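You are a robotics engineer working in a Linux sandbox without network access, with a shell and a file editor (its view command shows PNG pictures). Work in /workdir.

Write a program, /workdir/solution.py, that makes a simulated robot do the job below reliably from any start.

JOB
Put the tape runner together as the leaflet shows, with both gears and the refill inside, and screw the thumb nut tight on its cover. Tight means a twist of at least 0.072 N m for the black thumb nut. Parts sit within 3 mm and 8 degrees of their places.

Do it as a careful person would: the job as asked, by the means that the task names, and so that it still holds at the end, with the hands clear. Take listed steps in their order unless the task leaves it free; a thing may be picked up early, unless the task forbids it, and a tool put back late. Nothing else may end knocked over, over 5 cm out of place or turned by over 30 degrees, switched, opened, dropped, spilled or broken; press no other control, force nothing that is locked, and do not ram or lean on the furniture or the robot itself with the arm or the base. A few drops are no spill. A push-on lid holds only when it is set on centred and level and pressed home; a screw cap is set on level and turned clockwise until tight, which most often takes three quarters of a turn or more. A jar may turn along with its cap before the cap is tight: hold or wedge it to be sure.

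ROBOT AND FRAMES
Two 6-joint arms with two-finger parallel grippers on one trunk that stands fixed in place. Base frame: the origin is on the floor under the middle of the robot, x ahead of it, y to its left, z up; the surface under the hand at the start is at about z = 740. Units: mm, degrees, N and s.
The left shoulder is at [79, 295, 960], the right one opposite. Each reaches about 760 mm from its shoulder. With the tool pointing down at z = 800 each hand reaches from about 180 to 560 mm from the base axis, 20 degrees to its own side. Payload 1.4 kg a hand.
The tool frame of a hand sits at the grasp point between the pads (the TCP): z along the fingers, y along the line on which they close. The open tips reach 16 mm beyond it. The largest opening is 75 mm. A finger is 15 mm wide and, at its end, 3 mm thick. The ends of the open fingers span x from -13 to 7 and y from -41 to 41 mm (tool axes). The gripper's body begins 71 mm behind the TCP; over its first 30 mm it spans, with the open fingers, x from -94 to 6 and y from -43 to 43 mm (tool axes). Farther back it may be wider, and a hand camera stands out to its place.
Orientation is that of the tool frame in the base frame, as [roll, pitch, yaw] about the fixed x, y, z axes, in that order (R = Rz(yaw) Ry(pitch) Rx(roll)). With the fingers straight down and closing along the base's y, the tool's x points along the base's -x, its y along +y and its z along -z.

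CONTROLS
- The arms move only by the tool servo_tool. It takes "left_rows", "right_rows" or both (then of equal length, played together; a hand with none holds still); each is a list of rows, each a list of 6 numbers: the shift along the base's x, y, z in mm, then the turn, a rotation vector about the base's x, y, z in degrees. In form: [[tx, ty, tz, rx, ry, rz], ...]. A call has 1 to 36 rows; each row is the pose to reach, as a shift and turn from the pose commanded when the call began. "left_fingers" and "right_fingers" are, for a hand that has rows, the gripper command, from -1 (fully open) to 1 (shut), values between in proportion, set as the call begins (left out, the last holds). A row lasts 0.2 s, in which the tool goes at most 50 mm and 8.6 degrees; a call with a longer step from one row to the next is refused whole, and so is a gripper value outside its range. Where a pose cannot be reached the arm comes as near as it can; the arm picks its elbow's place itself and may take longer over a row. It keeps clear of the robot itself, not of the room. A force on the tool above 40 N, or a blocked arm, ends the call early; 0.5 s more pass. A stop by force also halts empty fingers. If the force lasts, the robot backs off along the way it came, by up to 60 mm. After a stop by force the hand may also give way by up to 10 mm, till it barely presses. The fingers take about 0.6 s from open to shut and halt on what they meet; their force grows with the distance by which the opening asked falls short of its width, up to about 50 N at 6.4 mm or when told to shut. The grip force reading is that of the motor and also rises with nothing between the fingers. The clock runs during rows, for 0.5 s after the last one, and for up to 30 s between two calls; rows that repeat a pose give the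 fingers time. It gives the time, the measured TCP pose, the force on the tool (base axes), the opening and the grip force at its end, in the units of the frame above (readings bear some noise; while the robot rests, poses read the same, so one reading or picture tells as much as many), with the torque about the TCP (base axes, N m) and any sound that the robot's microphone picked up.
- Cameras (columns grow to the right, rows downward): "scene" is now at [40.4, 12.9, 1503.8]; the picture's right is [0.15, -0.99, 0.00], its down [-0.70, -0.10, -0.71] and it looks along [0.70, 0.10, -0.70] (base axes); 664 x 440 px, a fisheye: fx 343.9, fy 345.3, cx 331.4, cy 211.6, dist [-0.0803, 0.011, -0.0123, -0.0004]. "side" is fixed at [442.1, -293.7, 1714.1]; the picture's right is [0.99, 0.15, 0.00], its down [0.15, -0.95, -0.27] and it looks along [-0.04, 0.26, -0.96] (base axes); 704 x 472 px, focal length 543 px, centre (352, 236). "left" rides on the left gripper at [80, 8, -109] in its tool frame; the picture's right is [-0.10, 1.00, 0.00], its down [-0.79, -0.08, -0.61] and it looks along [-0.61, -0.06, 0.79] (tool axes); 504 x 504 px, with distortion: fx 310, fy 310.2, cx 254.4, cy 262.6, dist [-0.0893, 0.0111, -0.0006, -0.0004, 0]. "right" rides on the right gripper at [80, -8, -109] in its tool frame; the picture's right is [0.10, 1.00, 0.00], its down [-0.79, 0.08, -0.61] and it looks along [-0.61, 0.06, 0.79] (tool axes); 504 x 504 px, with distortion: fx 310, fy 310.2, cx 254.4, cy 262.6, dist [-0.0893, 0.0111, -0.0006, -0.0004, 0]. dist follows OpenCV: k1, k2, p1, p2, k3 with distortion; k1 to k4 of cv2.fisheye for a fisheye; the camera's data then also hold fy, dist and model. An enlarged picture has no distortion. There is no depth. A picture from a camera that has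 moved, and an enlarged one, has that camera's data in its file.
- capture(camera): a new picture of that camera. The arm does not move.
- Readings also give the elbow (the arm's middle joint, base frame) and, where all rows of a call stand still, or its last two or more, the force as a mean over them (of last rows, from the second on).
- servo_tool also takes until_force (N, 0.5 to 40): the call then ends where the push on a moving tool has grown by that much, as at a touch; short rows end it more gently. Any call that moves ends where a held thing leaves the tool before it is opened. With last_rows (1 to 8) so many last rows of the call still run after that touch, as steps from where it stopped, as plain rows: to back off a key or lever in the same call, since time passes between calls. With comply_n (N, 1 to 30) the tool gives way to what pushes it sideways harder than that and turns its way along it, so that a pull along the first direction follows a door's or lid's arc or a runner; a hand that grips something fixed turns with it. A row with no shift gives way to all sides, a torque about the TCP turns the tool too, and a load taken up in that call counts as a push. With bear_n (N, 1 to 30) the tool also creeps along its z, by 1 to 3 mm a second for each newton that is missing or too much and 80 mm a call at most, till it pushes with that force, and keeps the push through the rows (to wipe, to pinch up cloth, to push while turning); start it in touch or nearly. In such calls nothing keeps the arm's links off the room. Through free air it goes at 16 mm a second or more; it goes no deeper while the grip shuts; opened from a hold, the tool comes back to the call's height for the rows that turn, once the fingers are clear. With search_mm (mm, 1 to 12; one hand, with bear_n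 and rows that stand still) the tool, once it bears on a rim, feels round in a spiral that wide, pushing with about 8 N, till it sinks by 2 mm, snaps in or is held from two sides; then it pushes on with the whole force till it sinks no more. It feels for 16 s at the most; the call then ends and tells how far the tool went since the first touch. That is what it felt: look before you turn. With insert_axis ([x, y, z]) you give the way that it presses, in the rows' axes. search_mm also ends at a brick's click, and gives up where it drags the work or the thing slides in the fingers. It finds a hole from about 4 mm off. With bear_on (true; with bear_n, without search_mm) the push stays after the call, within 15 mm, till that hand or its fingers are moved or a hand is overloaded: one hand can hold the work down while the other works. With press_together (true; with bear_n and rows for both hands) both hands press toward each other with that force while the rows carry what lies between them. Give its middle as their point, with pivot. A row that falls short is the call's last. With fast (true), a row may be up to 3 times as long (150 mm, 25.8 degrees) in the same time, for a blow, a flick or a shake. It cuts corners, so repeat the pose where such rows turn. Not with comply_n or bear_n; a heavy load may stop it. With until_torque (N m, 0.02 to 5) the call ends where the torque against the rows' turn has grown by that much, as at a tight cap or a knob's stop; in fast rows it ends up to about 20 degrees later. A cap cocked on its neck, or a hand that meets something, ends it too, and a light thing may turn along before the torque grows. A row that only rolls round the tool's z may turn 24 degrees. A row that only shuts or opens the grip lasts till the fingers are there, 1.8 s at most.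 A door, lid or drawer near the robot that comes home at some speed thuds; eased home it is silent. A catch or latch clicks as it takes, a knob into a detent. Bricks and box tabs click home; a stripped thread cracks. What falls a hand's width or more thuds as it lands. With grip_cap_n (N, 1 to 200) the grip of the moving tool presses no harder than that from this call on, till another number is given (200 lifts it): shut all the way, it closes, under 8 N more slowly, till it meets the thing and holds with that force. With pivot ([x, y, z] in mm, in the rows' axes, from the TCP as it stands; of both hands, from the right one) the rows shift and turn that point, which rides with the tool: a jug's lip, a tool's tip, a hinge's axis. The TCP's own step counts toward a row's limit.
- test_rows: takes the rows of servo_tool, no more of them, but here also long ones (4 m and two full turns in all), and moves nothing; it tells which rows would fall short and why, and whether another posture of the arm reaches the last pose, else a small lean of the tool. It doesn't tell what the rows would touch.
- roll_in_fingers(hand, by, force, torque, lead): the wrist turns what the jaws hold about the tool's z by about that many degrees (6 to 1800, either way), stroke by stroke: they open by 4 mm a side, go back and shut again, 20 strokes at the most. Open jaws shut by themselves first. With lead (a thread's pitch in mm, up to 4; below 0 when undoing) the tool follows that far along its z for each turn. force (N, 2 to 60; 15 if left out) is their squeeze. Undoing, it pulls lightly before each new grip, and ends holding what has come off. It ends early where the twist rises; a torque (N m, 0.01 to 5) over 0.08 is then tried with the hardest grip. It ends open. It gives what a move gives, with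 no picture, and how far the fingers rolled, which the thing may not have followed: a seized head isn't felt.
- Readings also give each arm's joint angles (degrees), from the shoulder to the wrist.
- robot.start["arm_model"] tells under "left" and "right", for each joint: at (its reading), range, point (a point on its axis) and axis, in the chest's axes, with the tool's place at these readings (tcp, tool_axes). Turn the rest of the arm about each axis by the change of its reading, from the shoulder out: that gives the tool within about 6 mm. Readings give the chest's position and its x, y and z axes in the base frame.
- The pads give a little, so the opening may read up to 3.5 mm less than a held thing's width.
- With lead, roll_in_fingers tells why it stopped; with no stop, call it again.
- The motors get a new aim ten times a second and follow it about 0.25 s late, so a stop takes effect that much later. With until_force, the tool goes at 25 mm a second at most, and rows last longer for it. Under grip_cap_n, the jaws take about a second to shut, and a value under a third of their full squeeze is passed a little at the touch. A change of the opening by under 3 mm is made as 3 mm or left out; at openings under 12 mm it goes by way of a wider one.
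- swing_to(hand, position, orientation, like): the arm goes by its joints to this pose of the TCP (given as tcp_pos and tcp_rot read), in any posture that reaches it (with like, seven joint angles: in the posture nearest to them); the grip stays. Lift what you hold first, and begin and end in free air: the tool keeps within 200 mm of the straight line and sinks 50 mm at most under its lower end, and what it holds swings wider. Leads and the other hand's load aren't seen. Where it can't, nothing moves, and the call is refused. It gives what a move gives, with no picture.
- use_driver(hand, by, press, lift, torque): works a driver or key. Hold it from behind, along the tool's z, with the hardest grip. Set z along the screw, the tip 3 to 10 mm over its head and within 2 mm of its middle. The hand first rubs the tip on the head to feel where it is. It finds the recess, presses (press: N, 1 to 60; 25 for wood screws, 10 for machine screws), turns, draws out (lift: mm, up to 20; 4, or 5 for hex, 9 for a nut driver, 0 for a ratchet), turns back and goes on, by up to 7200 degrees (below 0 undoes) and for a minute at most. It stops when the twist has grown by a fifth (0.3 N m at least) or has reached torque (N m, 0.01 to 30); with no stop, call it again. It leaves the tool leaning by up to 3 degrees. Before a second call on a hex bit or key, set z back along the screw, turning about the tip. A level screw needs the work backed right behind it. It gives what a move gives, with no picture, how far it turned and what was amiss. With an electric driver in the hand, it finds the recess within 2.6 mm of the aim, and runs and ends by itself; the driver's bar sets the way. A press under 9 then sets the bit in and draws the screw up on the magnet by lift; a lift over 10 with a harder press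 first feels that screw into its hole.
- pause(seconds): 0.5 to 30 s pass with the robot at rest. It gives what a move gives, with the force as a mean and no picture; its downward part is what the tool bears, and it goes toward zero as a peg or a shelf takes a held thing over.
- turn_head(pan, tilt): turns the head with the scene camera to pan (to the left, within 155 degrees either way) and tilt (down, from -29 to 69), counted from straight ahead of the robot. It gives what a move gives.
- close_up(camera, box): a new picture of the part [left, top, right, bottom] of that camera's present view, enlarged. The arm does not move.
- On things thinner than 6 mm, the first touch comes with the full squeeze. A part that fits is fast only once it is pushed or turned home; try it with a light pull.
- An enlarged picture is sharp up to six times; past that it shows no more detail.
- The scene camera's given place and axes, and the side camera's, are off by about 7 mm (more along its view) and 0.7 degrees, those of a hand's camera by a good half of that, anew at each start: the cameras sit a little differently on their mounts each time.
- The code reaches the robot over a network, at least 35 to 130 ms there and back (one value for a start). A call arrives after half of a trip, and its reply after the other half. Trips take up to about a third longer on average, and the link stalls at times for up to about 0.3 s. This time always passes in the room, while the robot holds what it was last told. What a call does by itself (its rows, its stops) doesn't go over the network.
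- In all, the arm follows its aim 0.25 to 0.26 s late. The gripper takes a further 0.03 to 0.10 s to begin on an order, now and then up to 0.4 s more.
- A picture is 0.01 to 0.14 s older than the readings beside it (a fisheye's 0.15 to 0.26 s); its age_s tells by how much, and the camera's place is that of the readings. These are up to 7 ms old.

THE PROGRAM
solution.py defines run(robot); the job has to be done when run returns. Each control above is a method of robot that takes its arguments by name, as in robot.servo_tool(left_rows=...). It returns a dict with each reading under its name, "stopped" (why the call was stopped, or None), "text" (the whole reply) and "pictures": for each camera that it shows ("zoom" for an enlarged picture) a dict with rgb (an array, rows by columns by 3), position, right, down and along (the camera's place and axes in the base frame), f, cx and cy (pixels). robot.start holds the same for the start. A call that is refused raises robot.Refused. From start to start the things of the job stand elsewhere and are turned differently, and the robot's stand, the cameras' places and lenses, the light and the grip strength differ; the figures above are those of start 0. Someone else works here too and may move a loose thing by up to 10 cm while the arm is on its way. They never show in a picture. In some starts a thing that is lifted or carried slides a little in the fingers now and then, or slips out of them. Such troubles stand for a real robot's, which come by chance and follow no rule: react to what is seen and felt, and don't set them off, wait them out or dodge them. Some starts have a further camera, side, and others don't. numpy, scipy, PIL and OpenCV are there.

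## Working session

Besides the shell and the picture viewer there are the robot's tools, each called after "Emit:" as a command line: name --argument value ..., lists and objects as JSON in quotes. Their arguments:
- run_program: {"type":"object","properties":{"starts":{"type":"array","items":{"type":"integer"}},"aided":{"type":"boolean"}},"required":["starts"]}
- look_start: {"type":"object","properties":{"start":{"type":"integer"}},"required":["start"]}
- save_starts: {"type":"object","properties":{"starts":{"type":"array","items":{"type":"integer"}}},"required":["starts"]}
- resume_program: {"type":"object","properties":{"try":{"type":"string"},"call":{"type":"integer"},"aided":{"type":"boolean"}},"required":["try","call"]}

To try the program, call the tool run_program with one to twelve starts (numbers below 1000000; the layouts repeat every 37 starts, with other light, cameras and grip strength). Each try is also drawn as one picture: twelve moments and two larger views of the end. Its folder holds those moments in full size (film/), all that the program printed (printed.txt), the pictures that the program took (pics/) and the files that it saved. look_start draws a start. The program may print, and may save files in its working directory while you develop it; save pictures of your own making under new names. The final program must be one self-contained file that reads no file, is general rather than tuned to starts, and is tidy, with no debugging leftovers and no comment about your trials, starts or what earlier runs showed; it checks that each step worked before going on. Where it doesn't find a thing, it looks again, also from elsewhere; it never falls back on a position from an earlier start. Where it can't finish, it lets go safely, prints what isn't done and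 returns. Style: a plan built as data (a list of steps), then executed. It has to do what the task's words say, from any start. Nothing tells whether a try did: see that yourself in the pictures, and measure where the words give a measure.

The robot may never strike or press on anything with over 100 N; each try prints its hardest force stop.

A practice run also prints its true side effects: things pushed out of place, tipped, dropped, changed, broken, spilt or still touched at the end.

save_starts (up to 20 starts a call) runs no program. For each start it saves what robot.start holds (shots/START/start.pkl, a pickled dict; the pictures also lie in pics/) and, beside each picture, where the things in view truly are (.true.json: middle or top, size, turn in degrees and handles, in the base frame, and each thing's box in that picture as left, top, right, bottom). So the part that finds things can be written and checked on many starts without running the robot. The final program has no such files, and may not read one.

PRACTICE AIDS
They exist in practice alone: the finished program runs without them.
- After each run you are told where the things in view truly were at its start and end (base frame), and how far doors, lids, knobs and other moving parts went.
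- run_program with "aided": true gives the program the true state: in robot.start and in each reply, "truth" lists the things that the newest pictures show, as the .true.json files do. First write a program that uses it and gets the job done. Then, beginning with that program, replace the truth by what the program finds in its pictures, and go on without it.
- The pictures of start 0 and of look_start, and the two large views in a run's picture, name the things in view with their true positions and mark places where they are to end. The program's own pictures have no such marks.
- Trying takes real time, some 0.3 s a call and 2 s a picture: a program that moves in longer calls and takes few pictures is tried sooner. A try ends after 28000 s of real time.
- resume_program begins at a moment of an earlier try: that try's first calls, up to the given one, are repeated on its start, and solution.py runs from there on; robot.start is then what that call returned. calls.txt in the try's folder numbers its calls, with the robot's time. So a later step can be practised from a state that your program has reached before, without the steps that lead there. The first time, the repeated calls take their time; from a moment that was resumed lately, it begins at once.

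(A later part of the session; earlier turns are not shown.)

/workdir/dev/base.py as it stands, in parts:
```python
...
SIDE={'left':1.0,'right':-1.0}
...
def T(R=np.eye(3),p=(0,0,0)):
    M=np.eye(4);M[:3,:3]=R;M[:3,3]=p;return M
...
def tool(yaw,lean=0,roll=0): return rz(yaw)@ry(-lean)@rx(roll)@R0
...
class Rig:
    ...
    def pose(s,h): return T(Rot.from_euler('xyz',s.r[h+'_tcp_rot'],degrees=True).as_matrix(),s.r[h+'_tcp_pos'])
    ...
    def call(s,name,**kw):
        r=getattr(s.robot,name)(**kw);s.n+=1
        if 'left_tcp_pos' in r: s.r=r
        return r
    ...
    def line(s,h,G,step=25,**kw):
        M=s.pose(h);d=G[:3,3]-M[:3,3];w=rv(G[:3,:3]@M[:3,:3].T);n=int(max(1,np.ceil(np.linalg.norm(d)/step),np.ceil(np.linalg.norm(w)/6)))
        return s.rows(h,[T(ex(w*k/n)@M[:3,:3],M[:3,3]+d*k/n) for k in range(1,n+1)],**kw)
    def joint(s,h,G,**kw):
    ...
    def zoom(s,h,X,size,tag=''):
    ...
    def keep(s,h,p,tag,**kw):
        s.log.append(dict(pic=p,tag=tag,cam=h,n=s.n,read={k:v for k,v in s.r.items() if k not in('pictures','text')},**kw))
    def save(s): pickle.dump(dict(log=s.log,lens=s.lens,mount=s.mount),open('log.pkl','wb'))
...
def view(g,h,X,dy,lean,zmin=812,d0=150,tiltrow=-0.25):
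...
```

View /workdir/v/a.png

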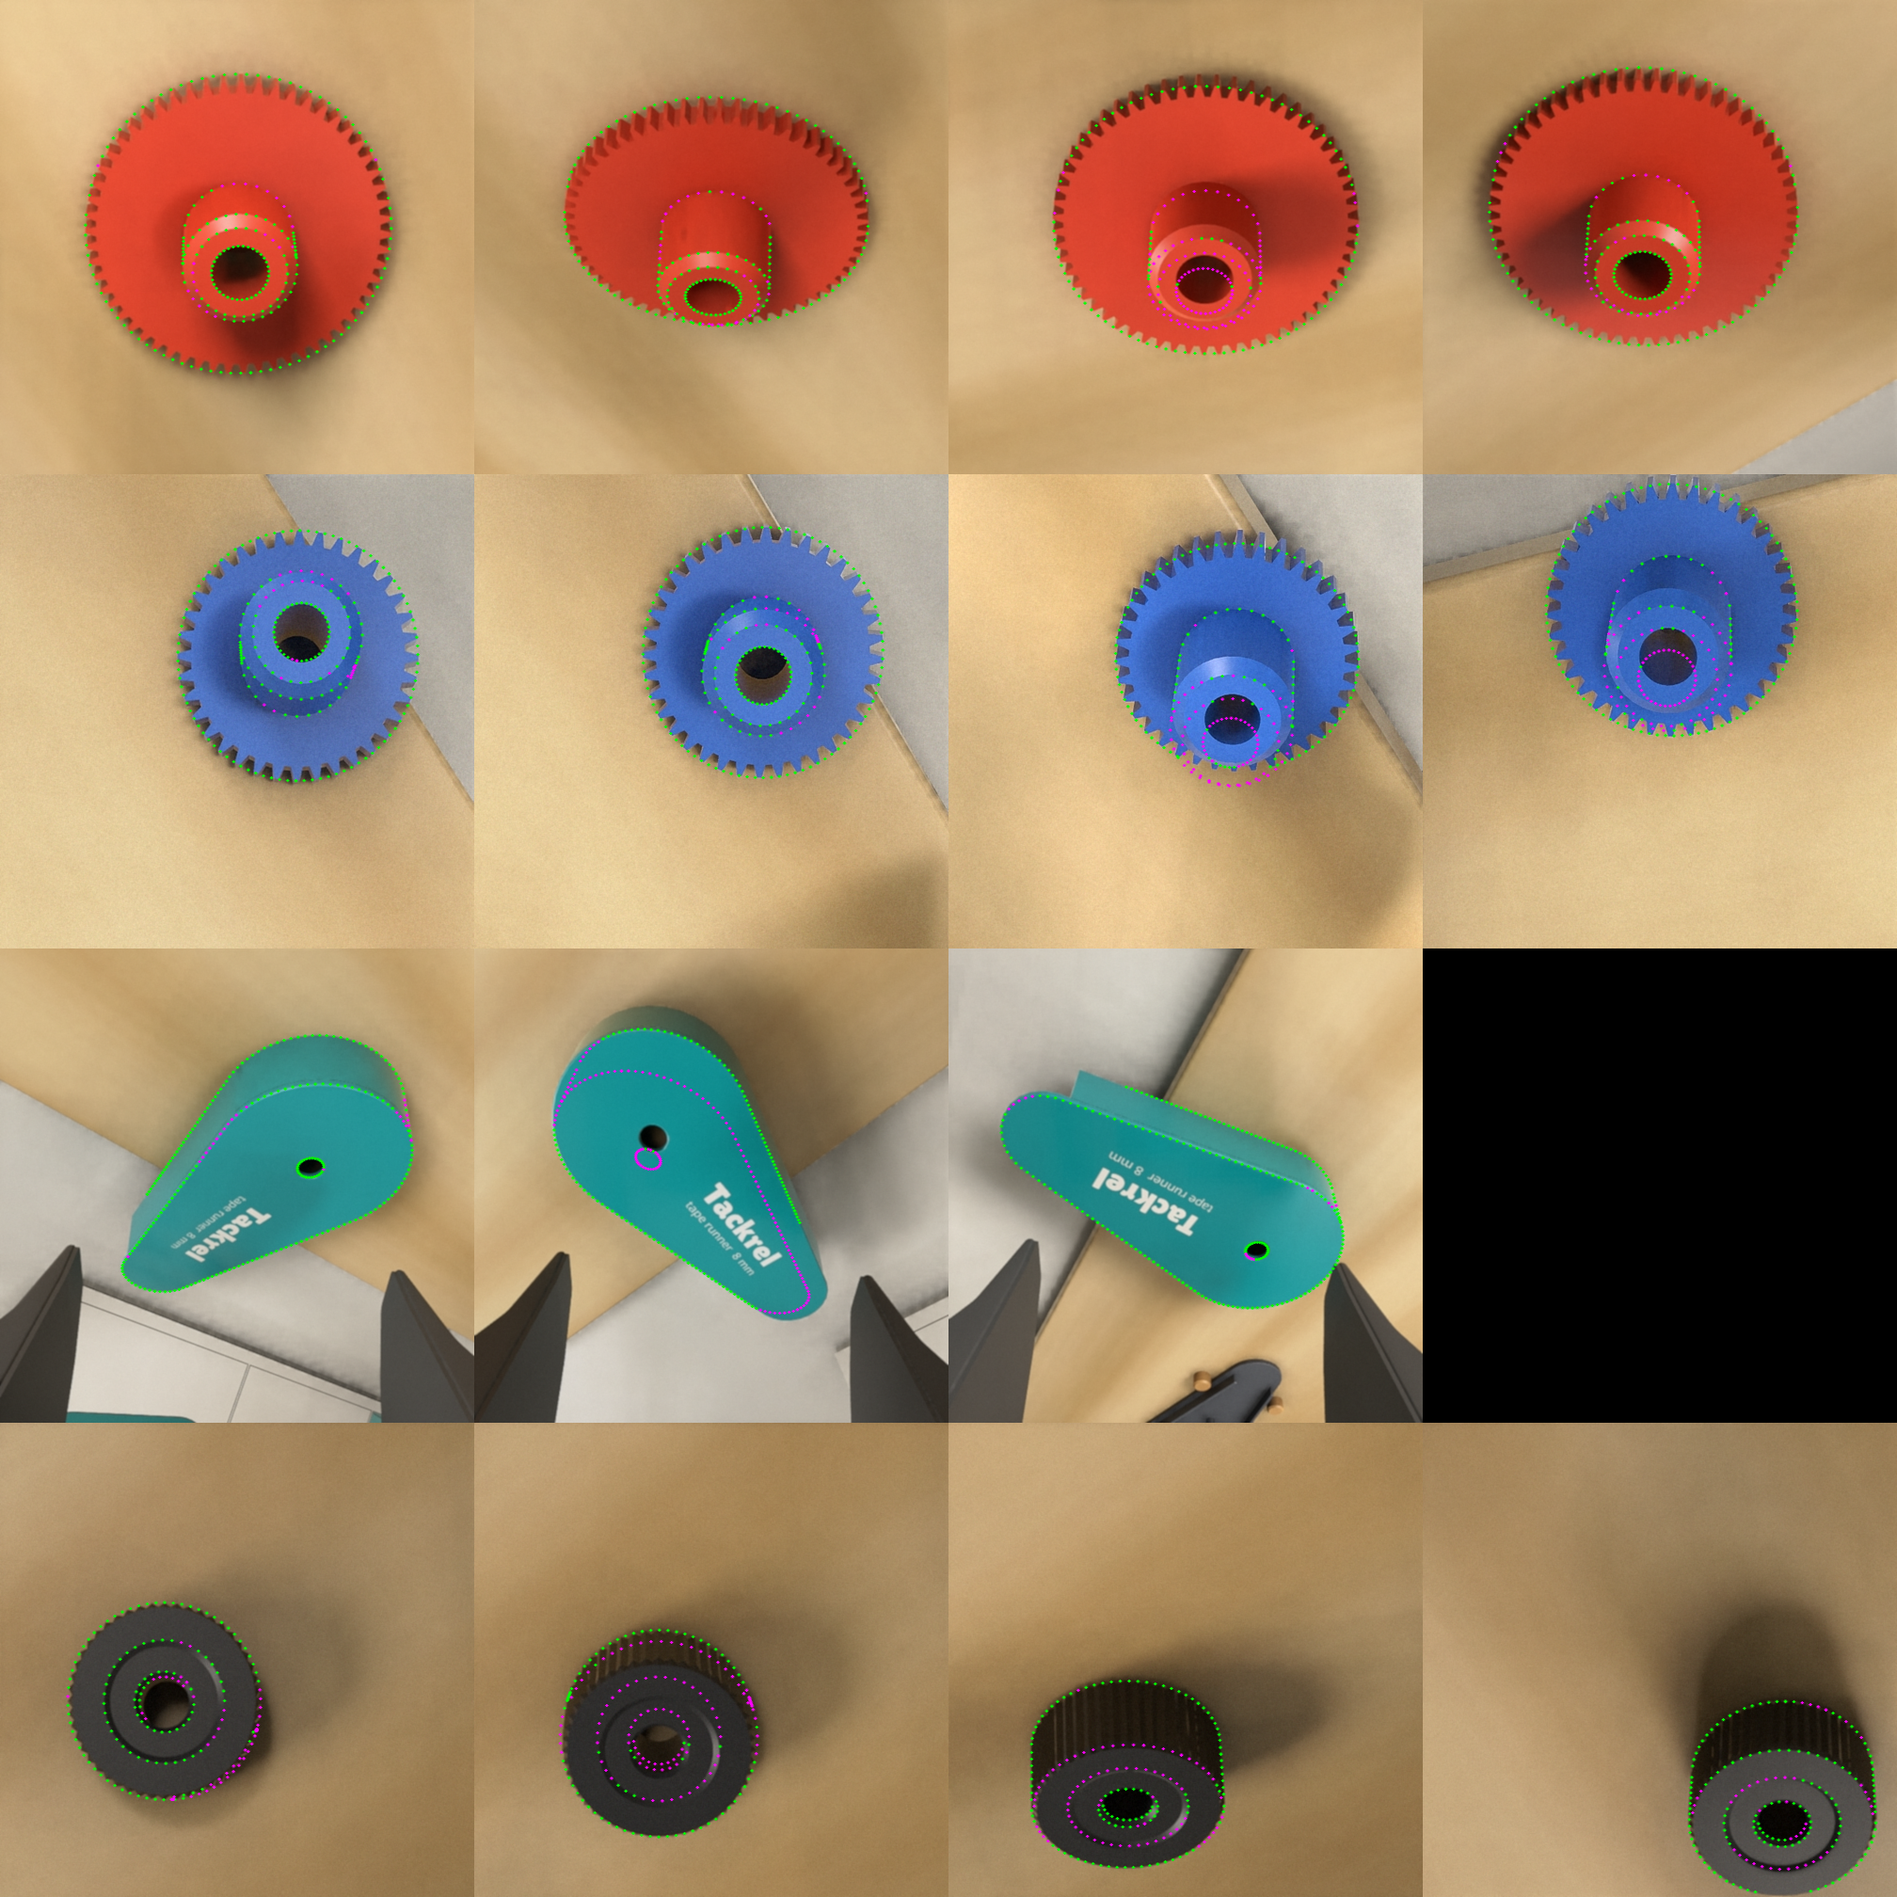

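View /workdir/v/g_refill.png

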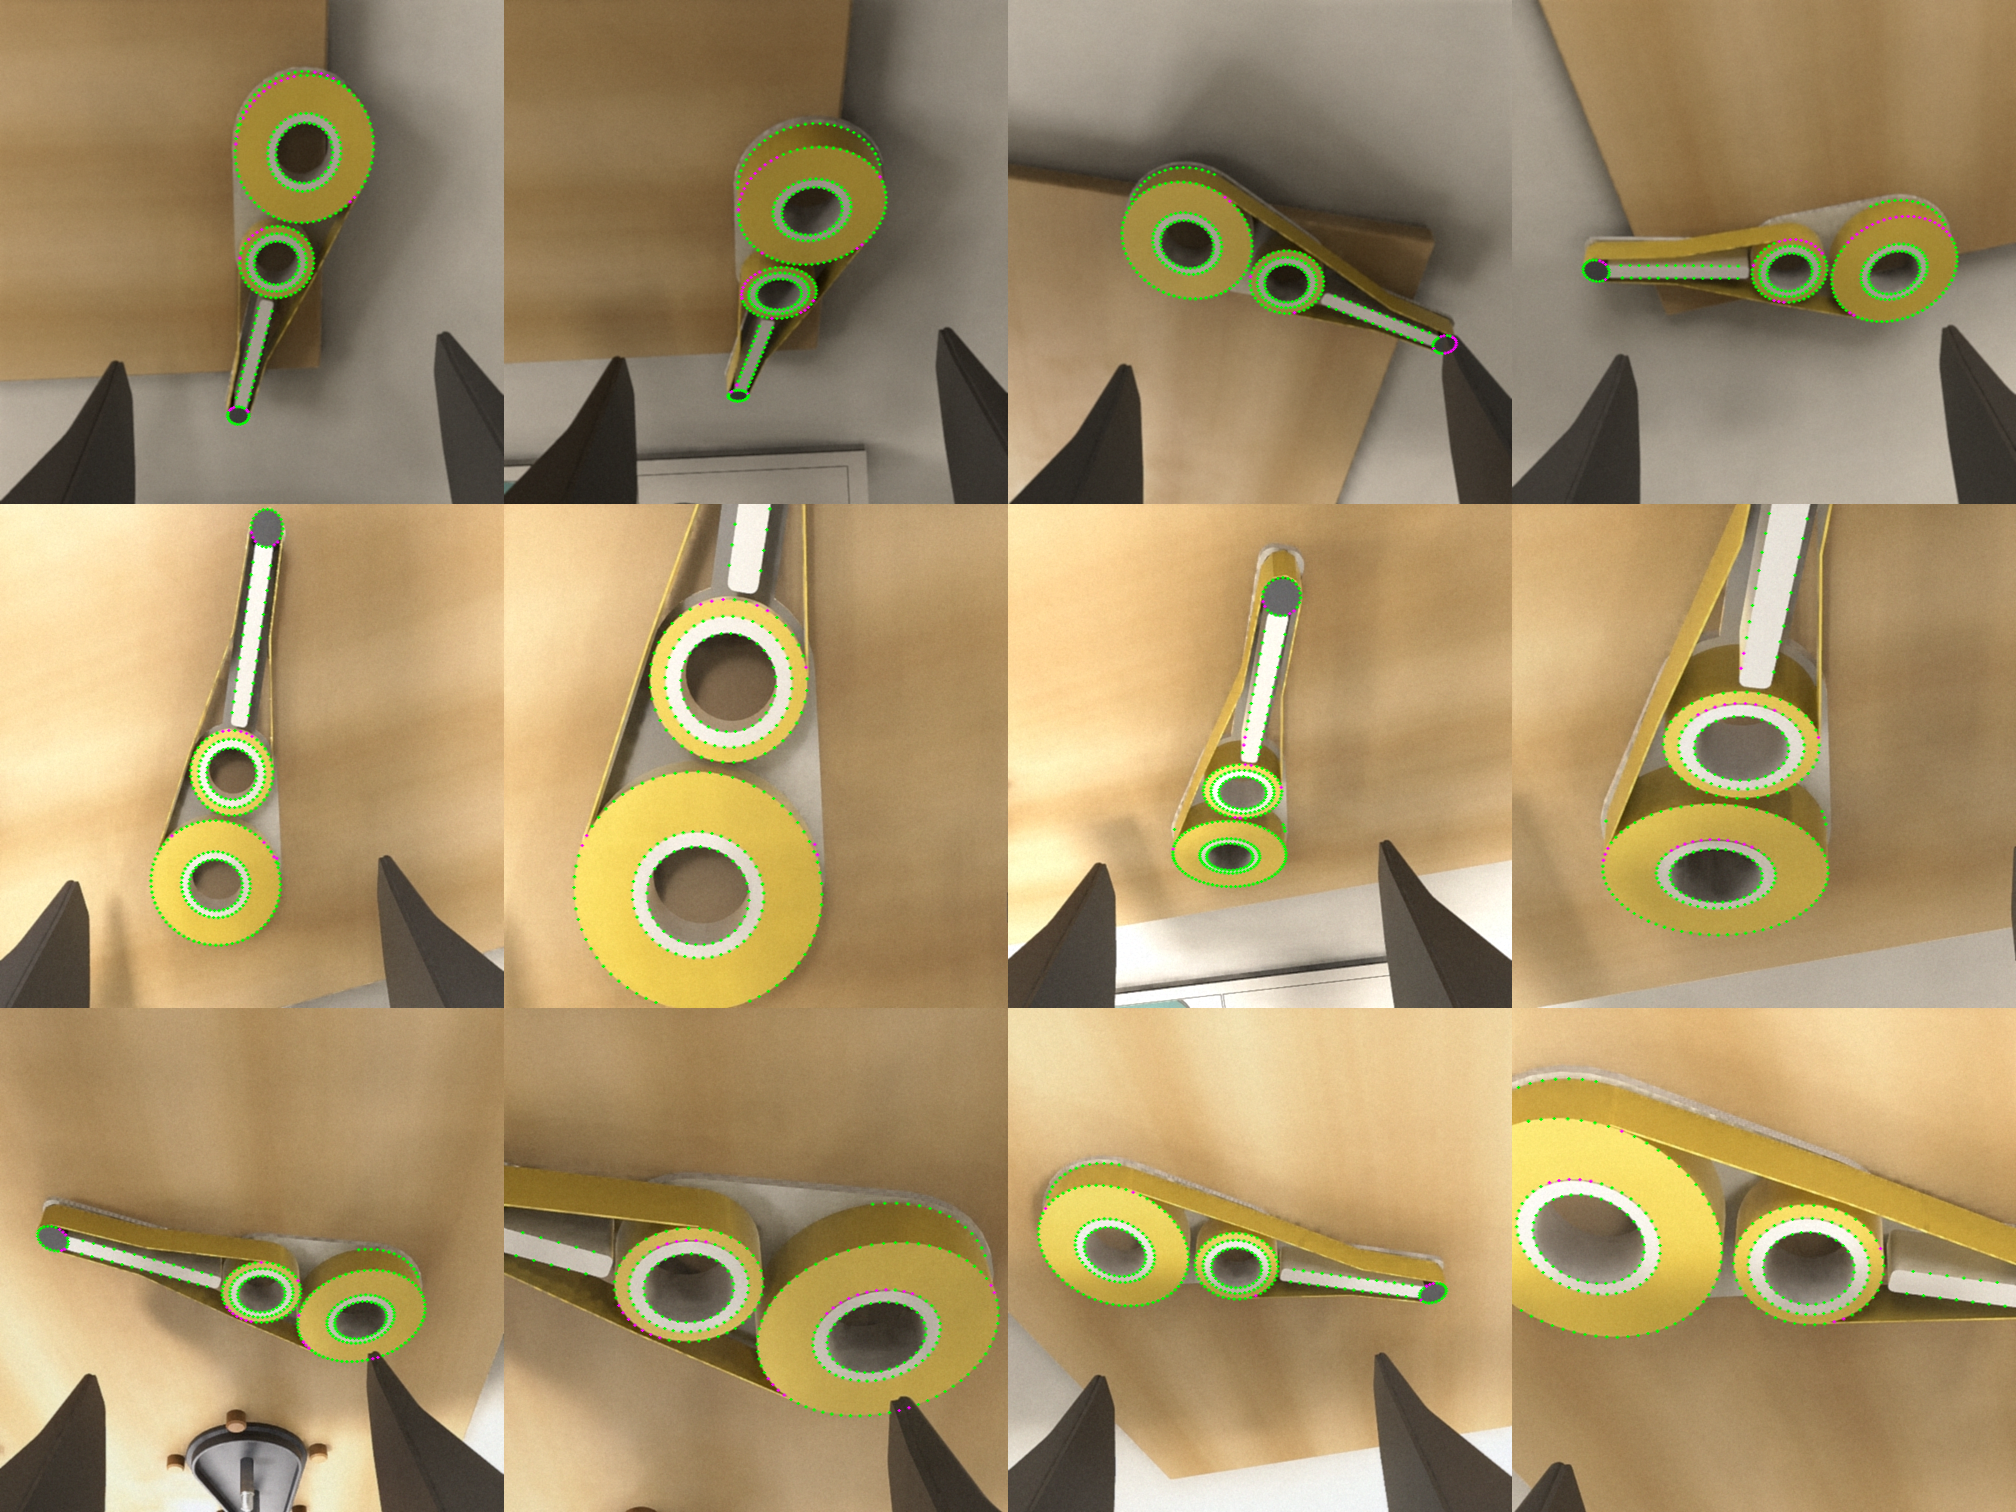

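```bash
cd /workdir/dev && cat > ../solution.py <<'E'
import sys; sys.path.insert(0,'/workdir/dev')
from base import *
def still(g): g.call('pause',seconds=0.6)
def run(robot):
    g=Rig(robot)
    tr={t['name']:t for t in g.call('capture',camera='side')['truth']}
    try:
        for h in SIDE: g.joint(h,T(tool(20*SIDE[h]),[270,430*SIDE[h],900]),hold=2)
        g.call('turn_head',pan=0,tilt=55)
        r=g.call('capture',camera='scene');g.keep('scene',r['pictures']['scene'],'scene',truth=r['truth'])
        tr.update({t['name']:t for t in r['truth']})
        S=np.array(tr['grey runner shell']['centre'])
        for h in SIDE:
            g.joint(h,T(tool(-20*SIDE[h]),[340,200*SIDE[h],830]),hold=2)
            for f in (-1,-0.2,0.6):
                r=g.call('servo_tool',**{h+'_rows':[[0]*6]*4,h+'_fingers':f})
                M=g.pose(h);w=r[h+'_width']
                g.zoom(h,(M@[0,0,0,1])[:3],95,'fingers')
                if f!=-0.2:
                    for s in (-1,1): g.zoom(h,(M@[0,s*w/2,8,1])[:3],38,'tip')
            g.call('servo_tool',**{h+'_rows':[[0]*6]*2,h+'_fingers':-1})
            for dy,lean,z in ((0,0,810),(0,15,810),(0,35,810),(0,10,860),(-45,10,800),(-95,5,810),(-90,30,810),(-50,35,810),(0,20,795),(45,10,800),(95,5,810),(90,30,810),(50,35,810),(0,15,810)):
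                if view(g,h,S,dy,lean,zmin=z,d0=120,tiltrow=-0.3):
                    still(g);g.zoom(h,S,150,'shell')
            M=g.pose(h);M[2,3]=880;g.line(h,M)
            g.joint(h,T(tool(20*SIDE[h]),[270,430*SIDE[h],900]),hold=2)
        print(tr)
    finally: g.save()
E
```

```text
(no output)
```

Emit:
run_program --starts '[35,8]' --aided true

```text
start 35: the program ran to its end; ended at 140 s after 137 calls; force stops 0; side effects: none; picture: runs/007_start35/film.png
truly, at the start (base frame, mm): large red gear middle [353.0, 16.0, 756.0], turned -178.0 degrees; small blue gear middle [375.0, -266.0, 747.0], turned 28.0 degrees; tape refill middle [502.0, 243.0, 754.0], turned -172.0 degrees; teal runner cover middle [508.0, -131.0, 758.0], turned 118.0 degrees; black thumb nut middle [325.0, -34.0, 754.0], turned -147.0 degrees; runner parts board middle [395.0, 30.0, 747.0], turned -90.0 degrees; grey runner shell middle [430.0, 26.0, 762.0], turned -90.0 degrees; tape runner leaflet middle [685.0, 32.0, 873.0], turned -94.0 degrees
truly, at the end (base frame, mm): large red gear middle [353.0, 16.0, 756.0], turned -178.0 degrees; small blue gear middle [375.0, -266.0, 747.0], turned 28.0 degrees; tape refill middle [502.0, 243.0, 754.0], turned -172.0 degrees; teal runner cover middle [508.0, -131.0, 758.0], turned 118.0 degrees; black thumb nut middle [325.0, -34.0, 754.0], turned -147.0 degrees; foam sticker f middle [540.0, -473.0, 754.0], turned -90.0 degrees; red foam heart middle [537.0, -539.0, 754.0], turned -90.0 degrees; foam sticker o middle [540.0, -605.0, 754.0], turned -90.0 degrees; foam sticker p middle [618.0, -473.0, 754.0], turned -90.0 degrees; foam sticker c middle [618.0, -539.0, 754.0], turned -90.0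 degrees; foam sticker n middle [618.0, -605.0, 754.0], turned -90.0 degrees; runner parts board middle [395.0, 30.0, 747.0], turned -90.0 degrees; grey runner shell middle [430.0, 26.0, 762.0], turned -90.0 degrees
skip 0 0 [36.73 73.07 27.39 79.54 90.    0.21]
skip 0 0 None
{'large red gear': {'name': 'large red gear', 'centre': [353.0, 16.0, 756.0], 'size': [37.0, 37.0, 14.0], 'yaw': -178.0, 'tilt': 0, 'foot_top_z': [749.0, 763.0]}, 'small blue gear': {'name': 'small blue gear', 'centre': [375.0, -266.0, 747.0], 'size': [23.0, 23.0, 14.0], 'yaw': 28.0, 'tilt': 0, 'foot_top_z': [740.0, 754.0]}, 'tape refill': {'name': 'tape refill', 'centre': [502.0, 243.0, 754.0], 'size': [109.0, 38.0, 10.0], 'yaw': -172.0, 'tilt': 0, 'foot_top_z': [749.0, 759.0]}, 'teal runner cover': {'name': 'teal runner cover', 'centre': [508.0, -131.0, 758.0], 'size': [110.0, 54.0, 18.0], 'yaw': 118.0, 'tilt': 0, 'foot_top_z': [749.0, 767.0]}, 'black thumb nut': {'name': 'black thumb nut', 'centre': [325.0, -34.0, 754.0], 'size': [22.0, 22.0, 10.0], 'yaw': -147.0, 'tilt': 0, 'foot_top_z': [749.0, 759.0]}, 'runner parts board': {'name': 'runner parts board', 'centre': [395.0, 30.0, 747.0], 'size': [500.0, 260.0, 15.0], 'yaw': -90.0, 'tilt': 0, 'foot_top_z': [740.0, 755.0]}, 'grey runner shell': {'name': 'grey runner shell', 'centre': [430.0, 26.0, 762.0], 'size': [110.0, 54.0, 27.0], 'yaw': -90.0, 'tilt': 0, 'foot_top_z': [749.0, 776.0]}, 'tape runner leaflet': {'name': 'tape runner leaflet', 'centre': [685.0, 32.0, 873.0], 'size': [420.0, 193.0, 265.0], 'yaw': -94.0, 'tilt': 0, 'foot_top_z': [740.0, 1005.0]}, 'foam sticker f': {'name': 'foam sticker f', 'centre': [540.0, -473.0, 754.0], 'size': [29.0, 40.0, 7.0], 'yaw': -90.0, 'tilt': 0, 'foot_top_z': [751.0, 758.0]}, 'red foam heart': {'name': 'red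 foam heart', 'centre': [537.0, -539.0, 754.0], 'size': [44.0, 31.0, 6.0], 'yaw': -90.0, 'tilt': 0, 'foot_top_z': [751.0, 758.0]}, 'foam sticker o': {'name': 'foam sticker o', 'centre': [540.0, -605.0, 754.0], 'size': [33.0, 40.0, 7.0], 'yaw': -90.0, 'tilt': 0, 'foot_top_z': [751.0, 758.0]}, 'foam sticker p': {'name': 'foam sticker p', 'centre': [618.0, -473.0, 754.0], 'size': [31.0, 40.0, 7.0], 'yaw': -90.0, 'tilt': 0, 'foot_top_z': [751.0, 758.0]}, 'foam sticker c': {'name': 'foam sticker c', 'centre': [618.0, -539.0, 754.0], 'size': [33.0, 40.0, 7.0], 'yaw': -90.0, 'tilt': 0, 'foot_top_z': [751.0, 758.0]}, 'foam sticker n': {'name': 'foam sticker n', 'centre': [618.0, -605.0, 754.0], 'size': [33.0, 40.0, 7.0], 'yaw': -90.0, 'tilt': 0, 'foot_top_z': [751.0, 758.0]}}

start 8: the program ran to its end; ended at 152 s after 141 calls; force stops 0; side effects: none; picture: runs/007_start8/film.png
truly, at the start (base frame, mm): large red gear middle [260.0, -14.0, 756.0], turned 30.0 degrees; small blue gear middle [229.0, -134.0, 756.0], turned -73.0 degrees; tape refill middle [437.0, 314.0, 754.0], turned -15.0 degrees; teal runner cover middle [459.0, -43.0, 758.0], turned -4.0 degrees; black thumb nut middle [306.0, 131.0, 754.0], turned 25.0 degrees; grey runner shell middle [380.0, 76.0, 762.0], turned -90.0 degrees; runner parts board middle [345.0, 80.0, 747.0], turned -90.0 degrees; tape runner leaflet middle [656.0, 148.0, 873.0], turned -90.0 degrees
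truly, at the end (base frame, mm): large red gear middle [260.0, -14.0, 756.0], turned 30.0 degrees; small blue gear middle [229.0, -134.0, 756.0], turned -73.0 degrees; tape refill middle [437.0, 314.0, 754.0], turned -15.0 degrees; teal runner cover middle [459.0, -43.0, 758.0], turned -4.0 degrees; black thumb nut middle [306.0, 131.0, 754.0], turned 25.0 degrees; foam sticker f middle [490.0, -423.0, 754.0], turned -90.0 degrees; red foam heart middle [487.0, -489.0, 754.0], turned -90.0 degrees; foam sticker o middle [490.0, -555.0, 754.0], turned -90.0 degrees; foam sticker p middle [568.0, -423.0, 754.0], turned -90.0 degrees; foam sticker c middle [568.0, -489.0, 754.0], turned -90.0 degrees; foam sticker n middle [568.0, -555.0, 754.0], turned -90.0 degrees; runner parts board middle [345.0, 80.0, 747.0], turned -90.0 degrees; grey runner shell middle [380.0, 76.0, 762.0], turned -90.0 degrees; foam sticker r middle [646.0, -423.0, 754.0], turned -90.0 degrees; foam sticker u middle [646.0, -489.0, 754.0], turned -90.0 degrees; blue foam flower middle [646.0, -555.0, 755.0], turned -90.0 degrees
 'foot_top_z': [749.0, 763.0]}, 'small blue gear': {'name': 'small blue gear', 'centre': [229.0, -134.0, 756.0], 'size': [23.0, 23.0, 14.0], 'yaw': -73.0, 'tilt': 0, 'foot_top_z': [749.0, 763.0]}, 'tape refill': {'name': 'tape refill', 'centre': [437.0, 314.0, 754.0], 'size': [109.0, 38.0, 10.0], 'yaw': -15.0, 'tilt': 0, 'foot_top_z': [749.0, 759.0]}, 'teal runner cover': {'name': 'teal runner cover', 'centre': [459.0, -43.0, 758.0], 'size': [110.0, 54.0, 18.0], 'yaw': -4.0, 'tilt': 0, 'foot_top_z': [749.0, 767.0]}, 'black thumb nut': {'name': 'black thumb nut', 'centre': [306.0, 131.0, 754.0], 'size': [22.0, 22.0, 10.0], 'yaw': 25.0, 'tilt': 0, 'foot_top_z': [749.0, 759.0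]}, 'grey runner shell': {'name': 'grey runner shell', 'centre': [380.0, 76.0, 762.0], 'size': [110.0, 54.0, 27.0], 'yaw': -90.0, 'tilt': 0, 'foot_top_z': [749.0, 776.0]}, 'runner parts board': {'name': 'runner parts board', 'centre': [345.0, 80.0, 747.0], 'size': [500.0, 260.0, 15.0], 'yaw': -90.0, 'tilt': 0, 'foot_top_z': [740.0, 755.0]}, 'tape runner leaflet': {'name': 'tape runner leaflet', 'centre': [656.0, 148.0, 873.0], 'size': [420.0, 193.0, 265.0], 'yaw': -90.0, 'tilt': 0, 'foot_top_z': [740.0, 1005.0]}, 'foam sticker f': {'name': 'foam sticker f', 'centre': [490.0, -423.0, 754.0], 'size': [29.0, 40.0, 7.0], 'yaw': -90.0, 'tilt': 0, 'foot_top_z': [751.0, 758.0]}, 'red foam heart': {'name': 'red foam heart', 'centre': [487.0, -489.0, 754.0], 'size': [44.0, 31.0, 6.0], 'yaw': -90.0, 'tilt': 0, 'foot_top_z': [751.0, 758.0]}, 'foam sticker p': {'name': 'foam sticker p', 'centre': [568.0, -423.0, 754.0], 'size': [31.0, 40.0, 7.0], 'yaw': -90.0, 'tilt': 0, 'foot_top_z': [751.0, 758.0]}, 'foam sticker c': {'name': 'foam sticker c', 'centre': [568.0, -489.0, 754.0], 'size': [33.0, 40.0, 7.0], 'yaw': -90.0, 'tilt': 0, 'foot_top_z': [751.0, 758.0]}, 'foam sticker n': {'name': 'foam sticker n', 'centre': [568.0, -555.0, 754.0], 'size': [33.0, 40.0, 7.0], 'yaw': -90.0, 'tilt': 0, 'foot_top_z': [751.0, 758.0]}, 'foam sticker r': {'name': 'foam sticker r', 'centre': [646.0, -423.0, 754.0], 'size': [33.0, 40.0, 7.0], 'yaw': -90.0, 'tilt': 0, 'foot_top_z': [751.0, 758.0]}, 'foam sticker u': {'name': 'foam sticker u', 'centre': [646.0, -489.0, 754.0], 'size': [33.0, 40.0, 7.0], 'yaw': -90.0, 'tilt': 0, 'foot_top_z': [751.0, 758.0]}, 'blue foam flower': {'name': 'blue foam flower', 'centre': [646.0, -555.0, 755.0], 'size': [40.0, 44.0, 8.0], 'yaw': -90.0, 'tilt': 0, 'foot_top_z':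 [751.0, 759.0]}}
```

```bash
cd /workdir; ls; ls runs; wc -l dev/*.py solution.py; cat dev/base.py
```

```text
dev
kin0.py
mont.py
pics
runs
sheet.py
shots
solution.py
start0
summ.py
v
003_start10
004_start19
005_start8
006_start16
007_start35
007_start8
  102 dev/base.py
   22 dev/geo.py
   25 dev/geo_shell.py
   53 dev/models.py
  139 dev/vis.py
   28 solution.py
  369 total
import numpy as np, pickle, cv2
from scipy.spatial.transform import Rotation as Rot
np.set_printoptions(precision=2,suppress=True,linewidth=170)
SIDE={'left':1.0,'right':-1.0}
R0=np.diag([-1.,1,-1])
LO=np.array([-148,-88,2,-88,2,-118.]);HI=np.array([173,118,175,88,178,118.])
def rx(a):
    c,s=np.cos(np.radians(a)),np.sin(np.radians(a));return np.array([[1,0,0],[0,c,-s],[0,s,c]])
def ry(a):
    c,s=np.cos(np.radians(a)),np.sin(np.radians(a));return np.array([[c,0,s],[0,1,0],[-s,0,c]])
def rz(a):
    c,s=np.cos(np.radians(a)),np.sin(np.radians(a));return np.array([[c,-s,0],[s,c,0],[0,0,1]])
def T(R=np.eye(3),p=(0,0,0)):
    M=np.eye(4);M[:3,:3]=R;M[:3,3]=p;return M
def inv(M): return T(M[:3,:3].T,-M[:3,:3].T@M[:3,3])
def rv(R): return Rot.from_matrix(R[:3,:3]).as_rotvec(degrees=True)
def ex(v): return Rot.from_rotvec(v,degrees=True).as_matrix()
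def fk(h,q):
    s=SIDE[h];Z=rz(-s*q[0]);b=q[1]+q[2]+q[3]-180
    p=np.array([20.,0,0])+ry(q[1])@[0,0,264]+ry(q[1]+q[2]-90)@[245,0,60]+ry(b)@[0,0,-74]
    R=Z@ry(b)@rx(s*(q[4]-90))@rz(s*q[5])@R0
    return T(R,np.array([60,300*s,960])+Z@p+R@[44,0,166.3])
def ik(h,M):
    s=SIDE[h];R=M[:3,:3];w=M[:3,3]-R@[44,0,166.3]-[60,300*s,960]
    psi=np.degrees(np.arctan2(w[1],w[0]));N=rz(-psi)@R@R0
    a=np.degrees(np.arcsin(np.clip(-N[1,2],-1,1)));b=np.degrees(np.arctan2(N[0,2],N[2,2]));c=np.degrees(np.arctan2(N[1,0],N[1,1]))
    v=np.array([np.hypot(w[0],w[1])-20,0,w[2]])-ry(b)@[0,0,-74]
    L2=np.hypot(245,60);d=np.hypot(v[0],v[2]);cb=(d*d-264**2-L2**2)/(2*264*L2)
    if abs(cb)>1: return None
    e=np.arccos(cb);q2=np.degrees(np.arctan2(v[0],v[2])-np.arctan2(L2*np.sin(e),264+L2*np.cos(e)))
    q3=np.degrees(e+np.arctan2(60,245))
    return np.array([-s*psi,q2,q3,b+180-q2-q3,90+s*a,s*c])
def ok(q,m=3): return q is not None and (q>LO+m).all() and (q<HI-m).all() and q[2]>28
def tool(yaw,lean=0,roll=0): return rz(yaw)@ry(-lean)@rx(roll)@R0
CAM={h:None for h in SIDE}
def cam_pose(p): return T(np.c_[p['right'],p['down'],p['along']],p['position'])
def project(p,X):
    C=cam_pose(p);x=(np.atleast_2d(X)-C[:3,3])@C[:3,:3];n=x[:,:2]/x[:,2:]
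    m=p.get('model')
    if m=='radial':
        k1,k2,p1,p2,k3=p['dist'];r2=(n**2).sum(1)[:,None]
        n=n*(1+k1*r2+k2*r2**2+k3*r2**3)+np.c_[2*p1*n[:,0]*n[:,1]+p2*(r2[:,0]+2*n[:,0]**2),p1*(r2[:,0]+2*n[:,1]**2)+2*p2*n[:,0]*n[:,1]]
    elif m=='fisheye':
        r=np.linalg.norm(n,axis=1)[:,None]+1e-12;t=np.arctan(r);k=p['dist'];n=n/r*t*(1+k[0]*t**2+k[1]*t**4+k[2]*t**6+k[3]*t**8)
    return n*[p['f'],p.get('fy',p['f'])]+[p['cx'],p['cy']]
class Rig:
    def __init__(s,robot):
        s.robot=robot;s.r=robot.start;s.log=[];s.n=0
        s.lens={c:{k:v for k,v in p.items() if k!='rgb'} for c,p in s.r['pictures'].items()}
        s.mount={h:inv(s.pose(h))@cam_pose(s.lens[h]) for h in SIDE}
    def pose(s,h): return T(Rot.from_euler('xyz',s.r[h+'_tcp_rot'],degrees=True).as_matrix(),s.r[h+'_tcp_pos'])
    def q(s,h): return np.array(s.r[h+'_joint angles'])[[0,1,3,4,5,6]]
    def call(s,name,**kw):
        r=getattr(s.robot,name)(**kw);s.n+=1
        if 'left_tcp_pos' in r: s.r=r
        return r
    def rows(s,h,poses,hold=0,**kw):
        M=s.pose(h);rows=[list(map(float,np.r_[P[:3,3]-M[:3,3],rv(P[:3,:3]@M[:3,:3].T)])) for P in poses]
        return s.call('servo_tool',**{h+'_rows':rows+[rows[-1]]*hold},**kw)
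    def line(s,h,G,step=25,**kw):
        M=s.pose(h);d=G[:3,3]-M[:3,3];w=rv(G[:3,:3]@M[:3,:3].T);n=int(max(1,np.ceil(np.linalg.norm(d)/step),np.ceil(np.linalg.norm(w)/6)))
        return s.rows(h,[T(ex(w*k/n)@M[:3,:3],M[:3,3]+d*k/n) for k in range(1,n+1)],**kw)
    def joint(s,h,G,**kw):
        q1=ik(h,G);assert ok(q1,0),(q1,G)
        for _ in range(3):
            q0=ik(h,s.pose(h));n=2
            while True:
                P=[fk(h,q0+(q1-q0)*k/n) for k in range(n+1)]
                if max(max(np.linalg.norm(a[:3,3]-b[:3,3])/40,np.linalg.norm(rv(a@inv(b)))/7.5) for a,b in zip(P,P[1:]))<1:break
                n+=1
            r=s.rows(h,P[1:23],**kw)
            if n<=22: return r
    def zoom(s,h,X,size,tag=''):
        L=dict(s.lens[h])
        if h in SIDE:
            C=s.pose(h)@s.mount[h];L.update(position=C[:3,3],right=C[:3,0],down=C[:3,1],along=C[:3,2])
        u=project(L,X)[0];d=((np.array(X)-L['position'])@L['along']);w=size/d*L['f']/2
        W,H=(504,504) if h in SIDE else (664,440)
        box=[int(max(0,u[0]-w)),int(max(0,u[1]-w)),int(min(W,u[0]+w)),int(min(H,u[1]+w))]
        r=s.call('close_up',camera=h,box=box);p=r['pictures']['zoom']
        s.keep(h,p,tag,box=box,truth=r.get('truth'));return p
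    def keep(s,h,p,tag,**kw):
        s.log.append(dict(pic=p,tag=tag,cam=h,n=s.n,read={k:v for k,v in s.r.items() if k not in('pictures','text')},**kw))
    def save(s): pickle.dump(dict(log=s.log,lens=s.lens,mount=s.mount),open('log.pkl','wb'))
if __name__=='__main__':
    for st in (0,5,9):
        d=pickle.load(open(f'/workdir/shots/{st}/start.pkl','rb'))
        class F: start=d
        g=Rig(F)
        for h in SIDE: print(g.q(h),ik(h,g.pose(h)),fk(h,g.q(h))[:3,3]-g.pose(h)[:3,3]);print(g.mount[h].round(3).tolist(),g.lens[h]['f'],g.lens[h]['cx'],g.lens[h]['cy'],g.lens[h]['dist'])
def view(g,h,X,dy,lean,zmin=812,d0=150,tiltrow=-0.25):
    X=np.array(X,float)
    base=np.degrees(np.arctan2(X[1]-300*SIDE[h],X[0]-60))
    R=tool(base+dy,lean)
    d=(R@g.mount[h][:3,:3])@[0,tiltrow,1];d/=np.linalg.norm(d)
    for dist in np.arange(d0,300,5):
        p=X-d*dist-R@g.mount[h][:3,3]
        if p[2]>zmin: break
    G=T(R,p)
    if not ok(ik(h,G)): print('skip',dy,lean,ik(h,G));return False
    g.joint(h,G);r=g.line(h,G,hold=1)
    return True
```

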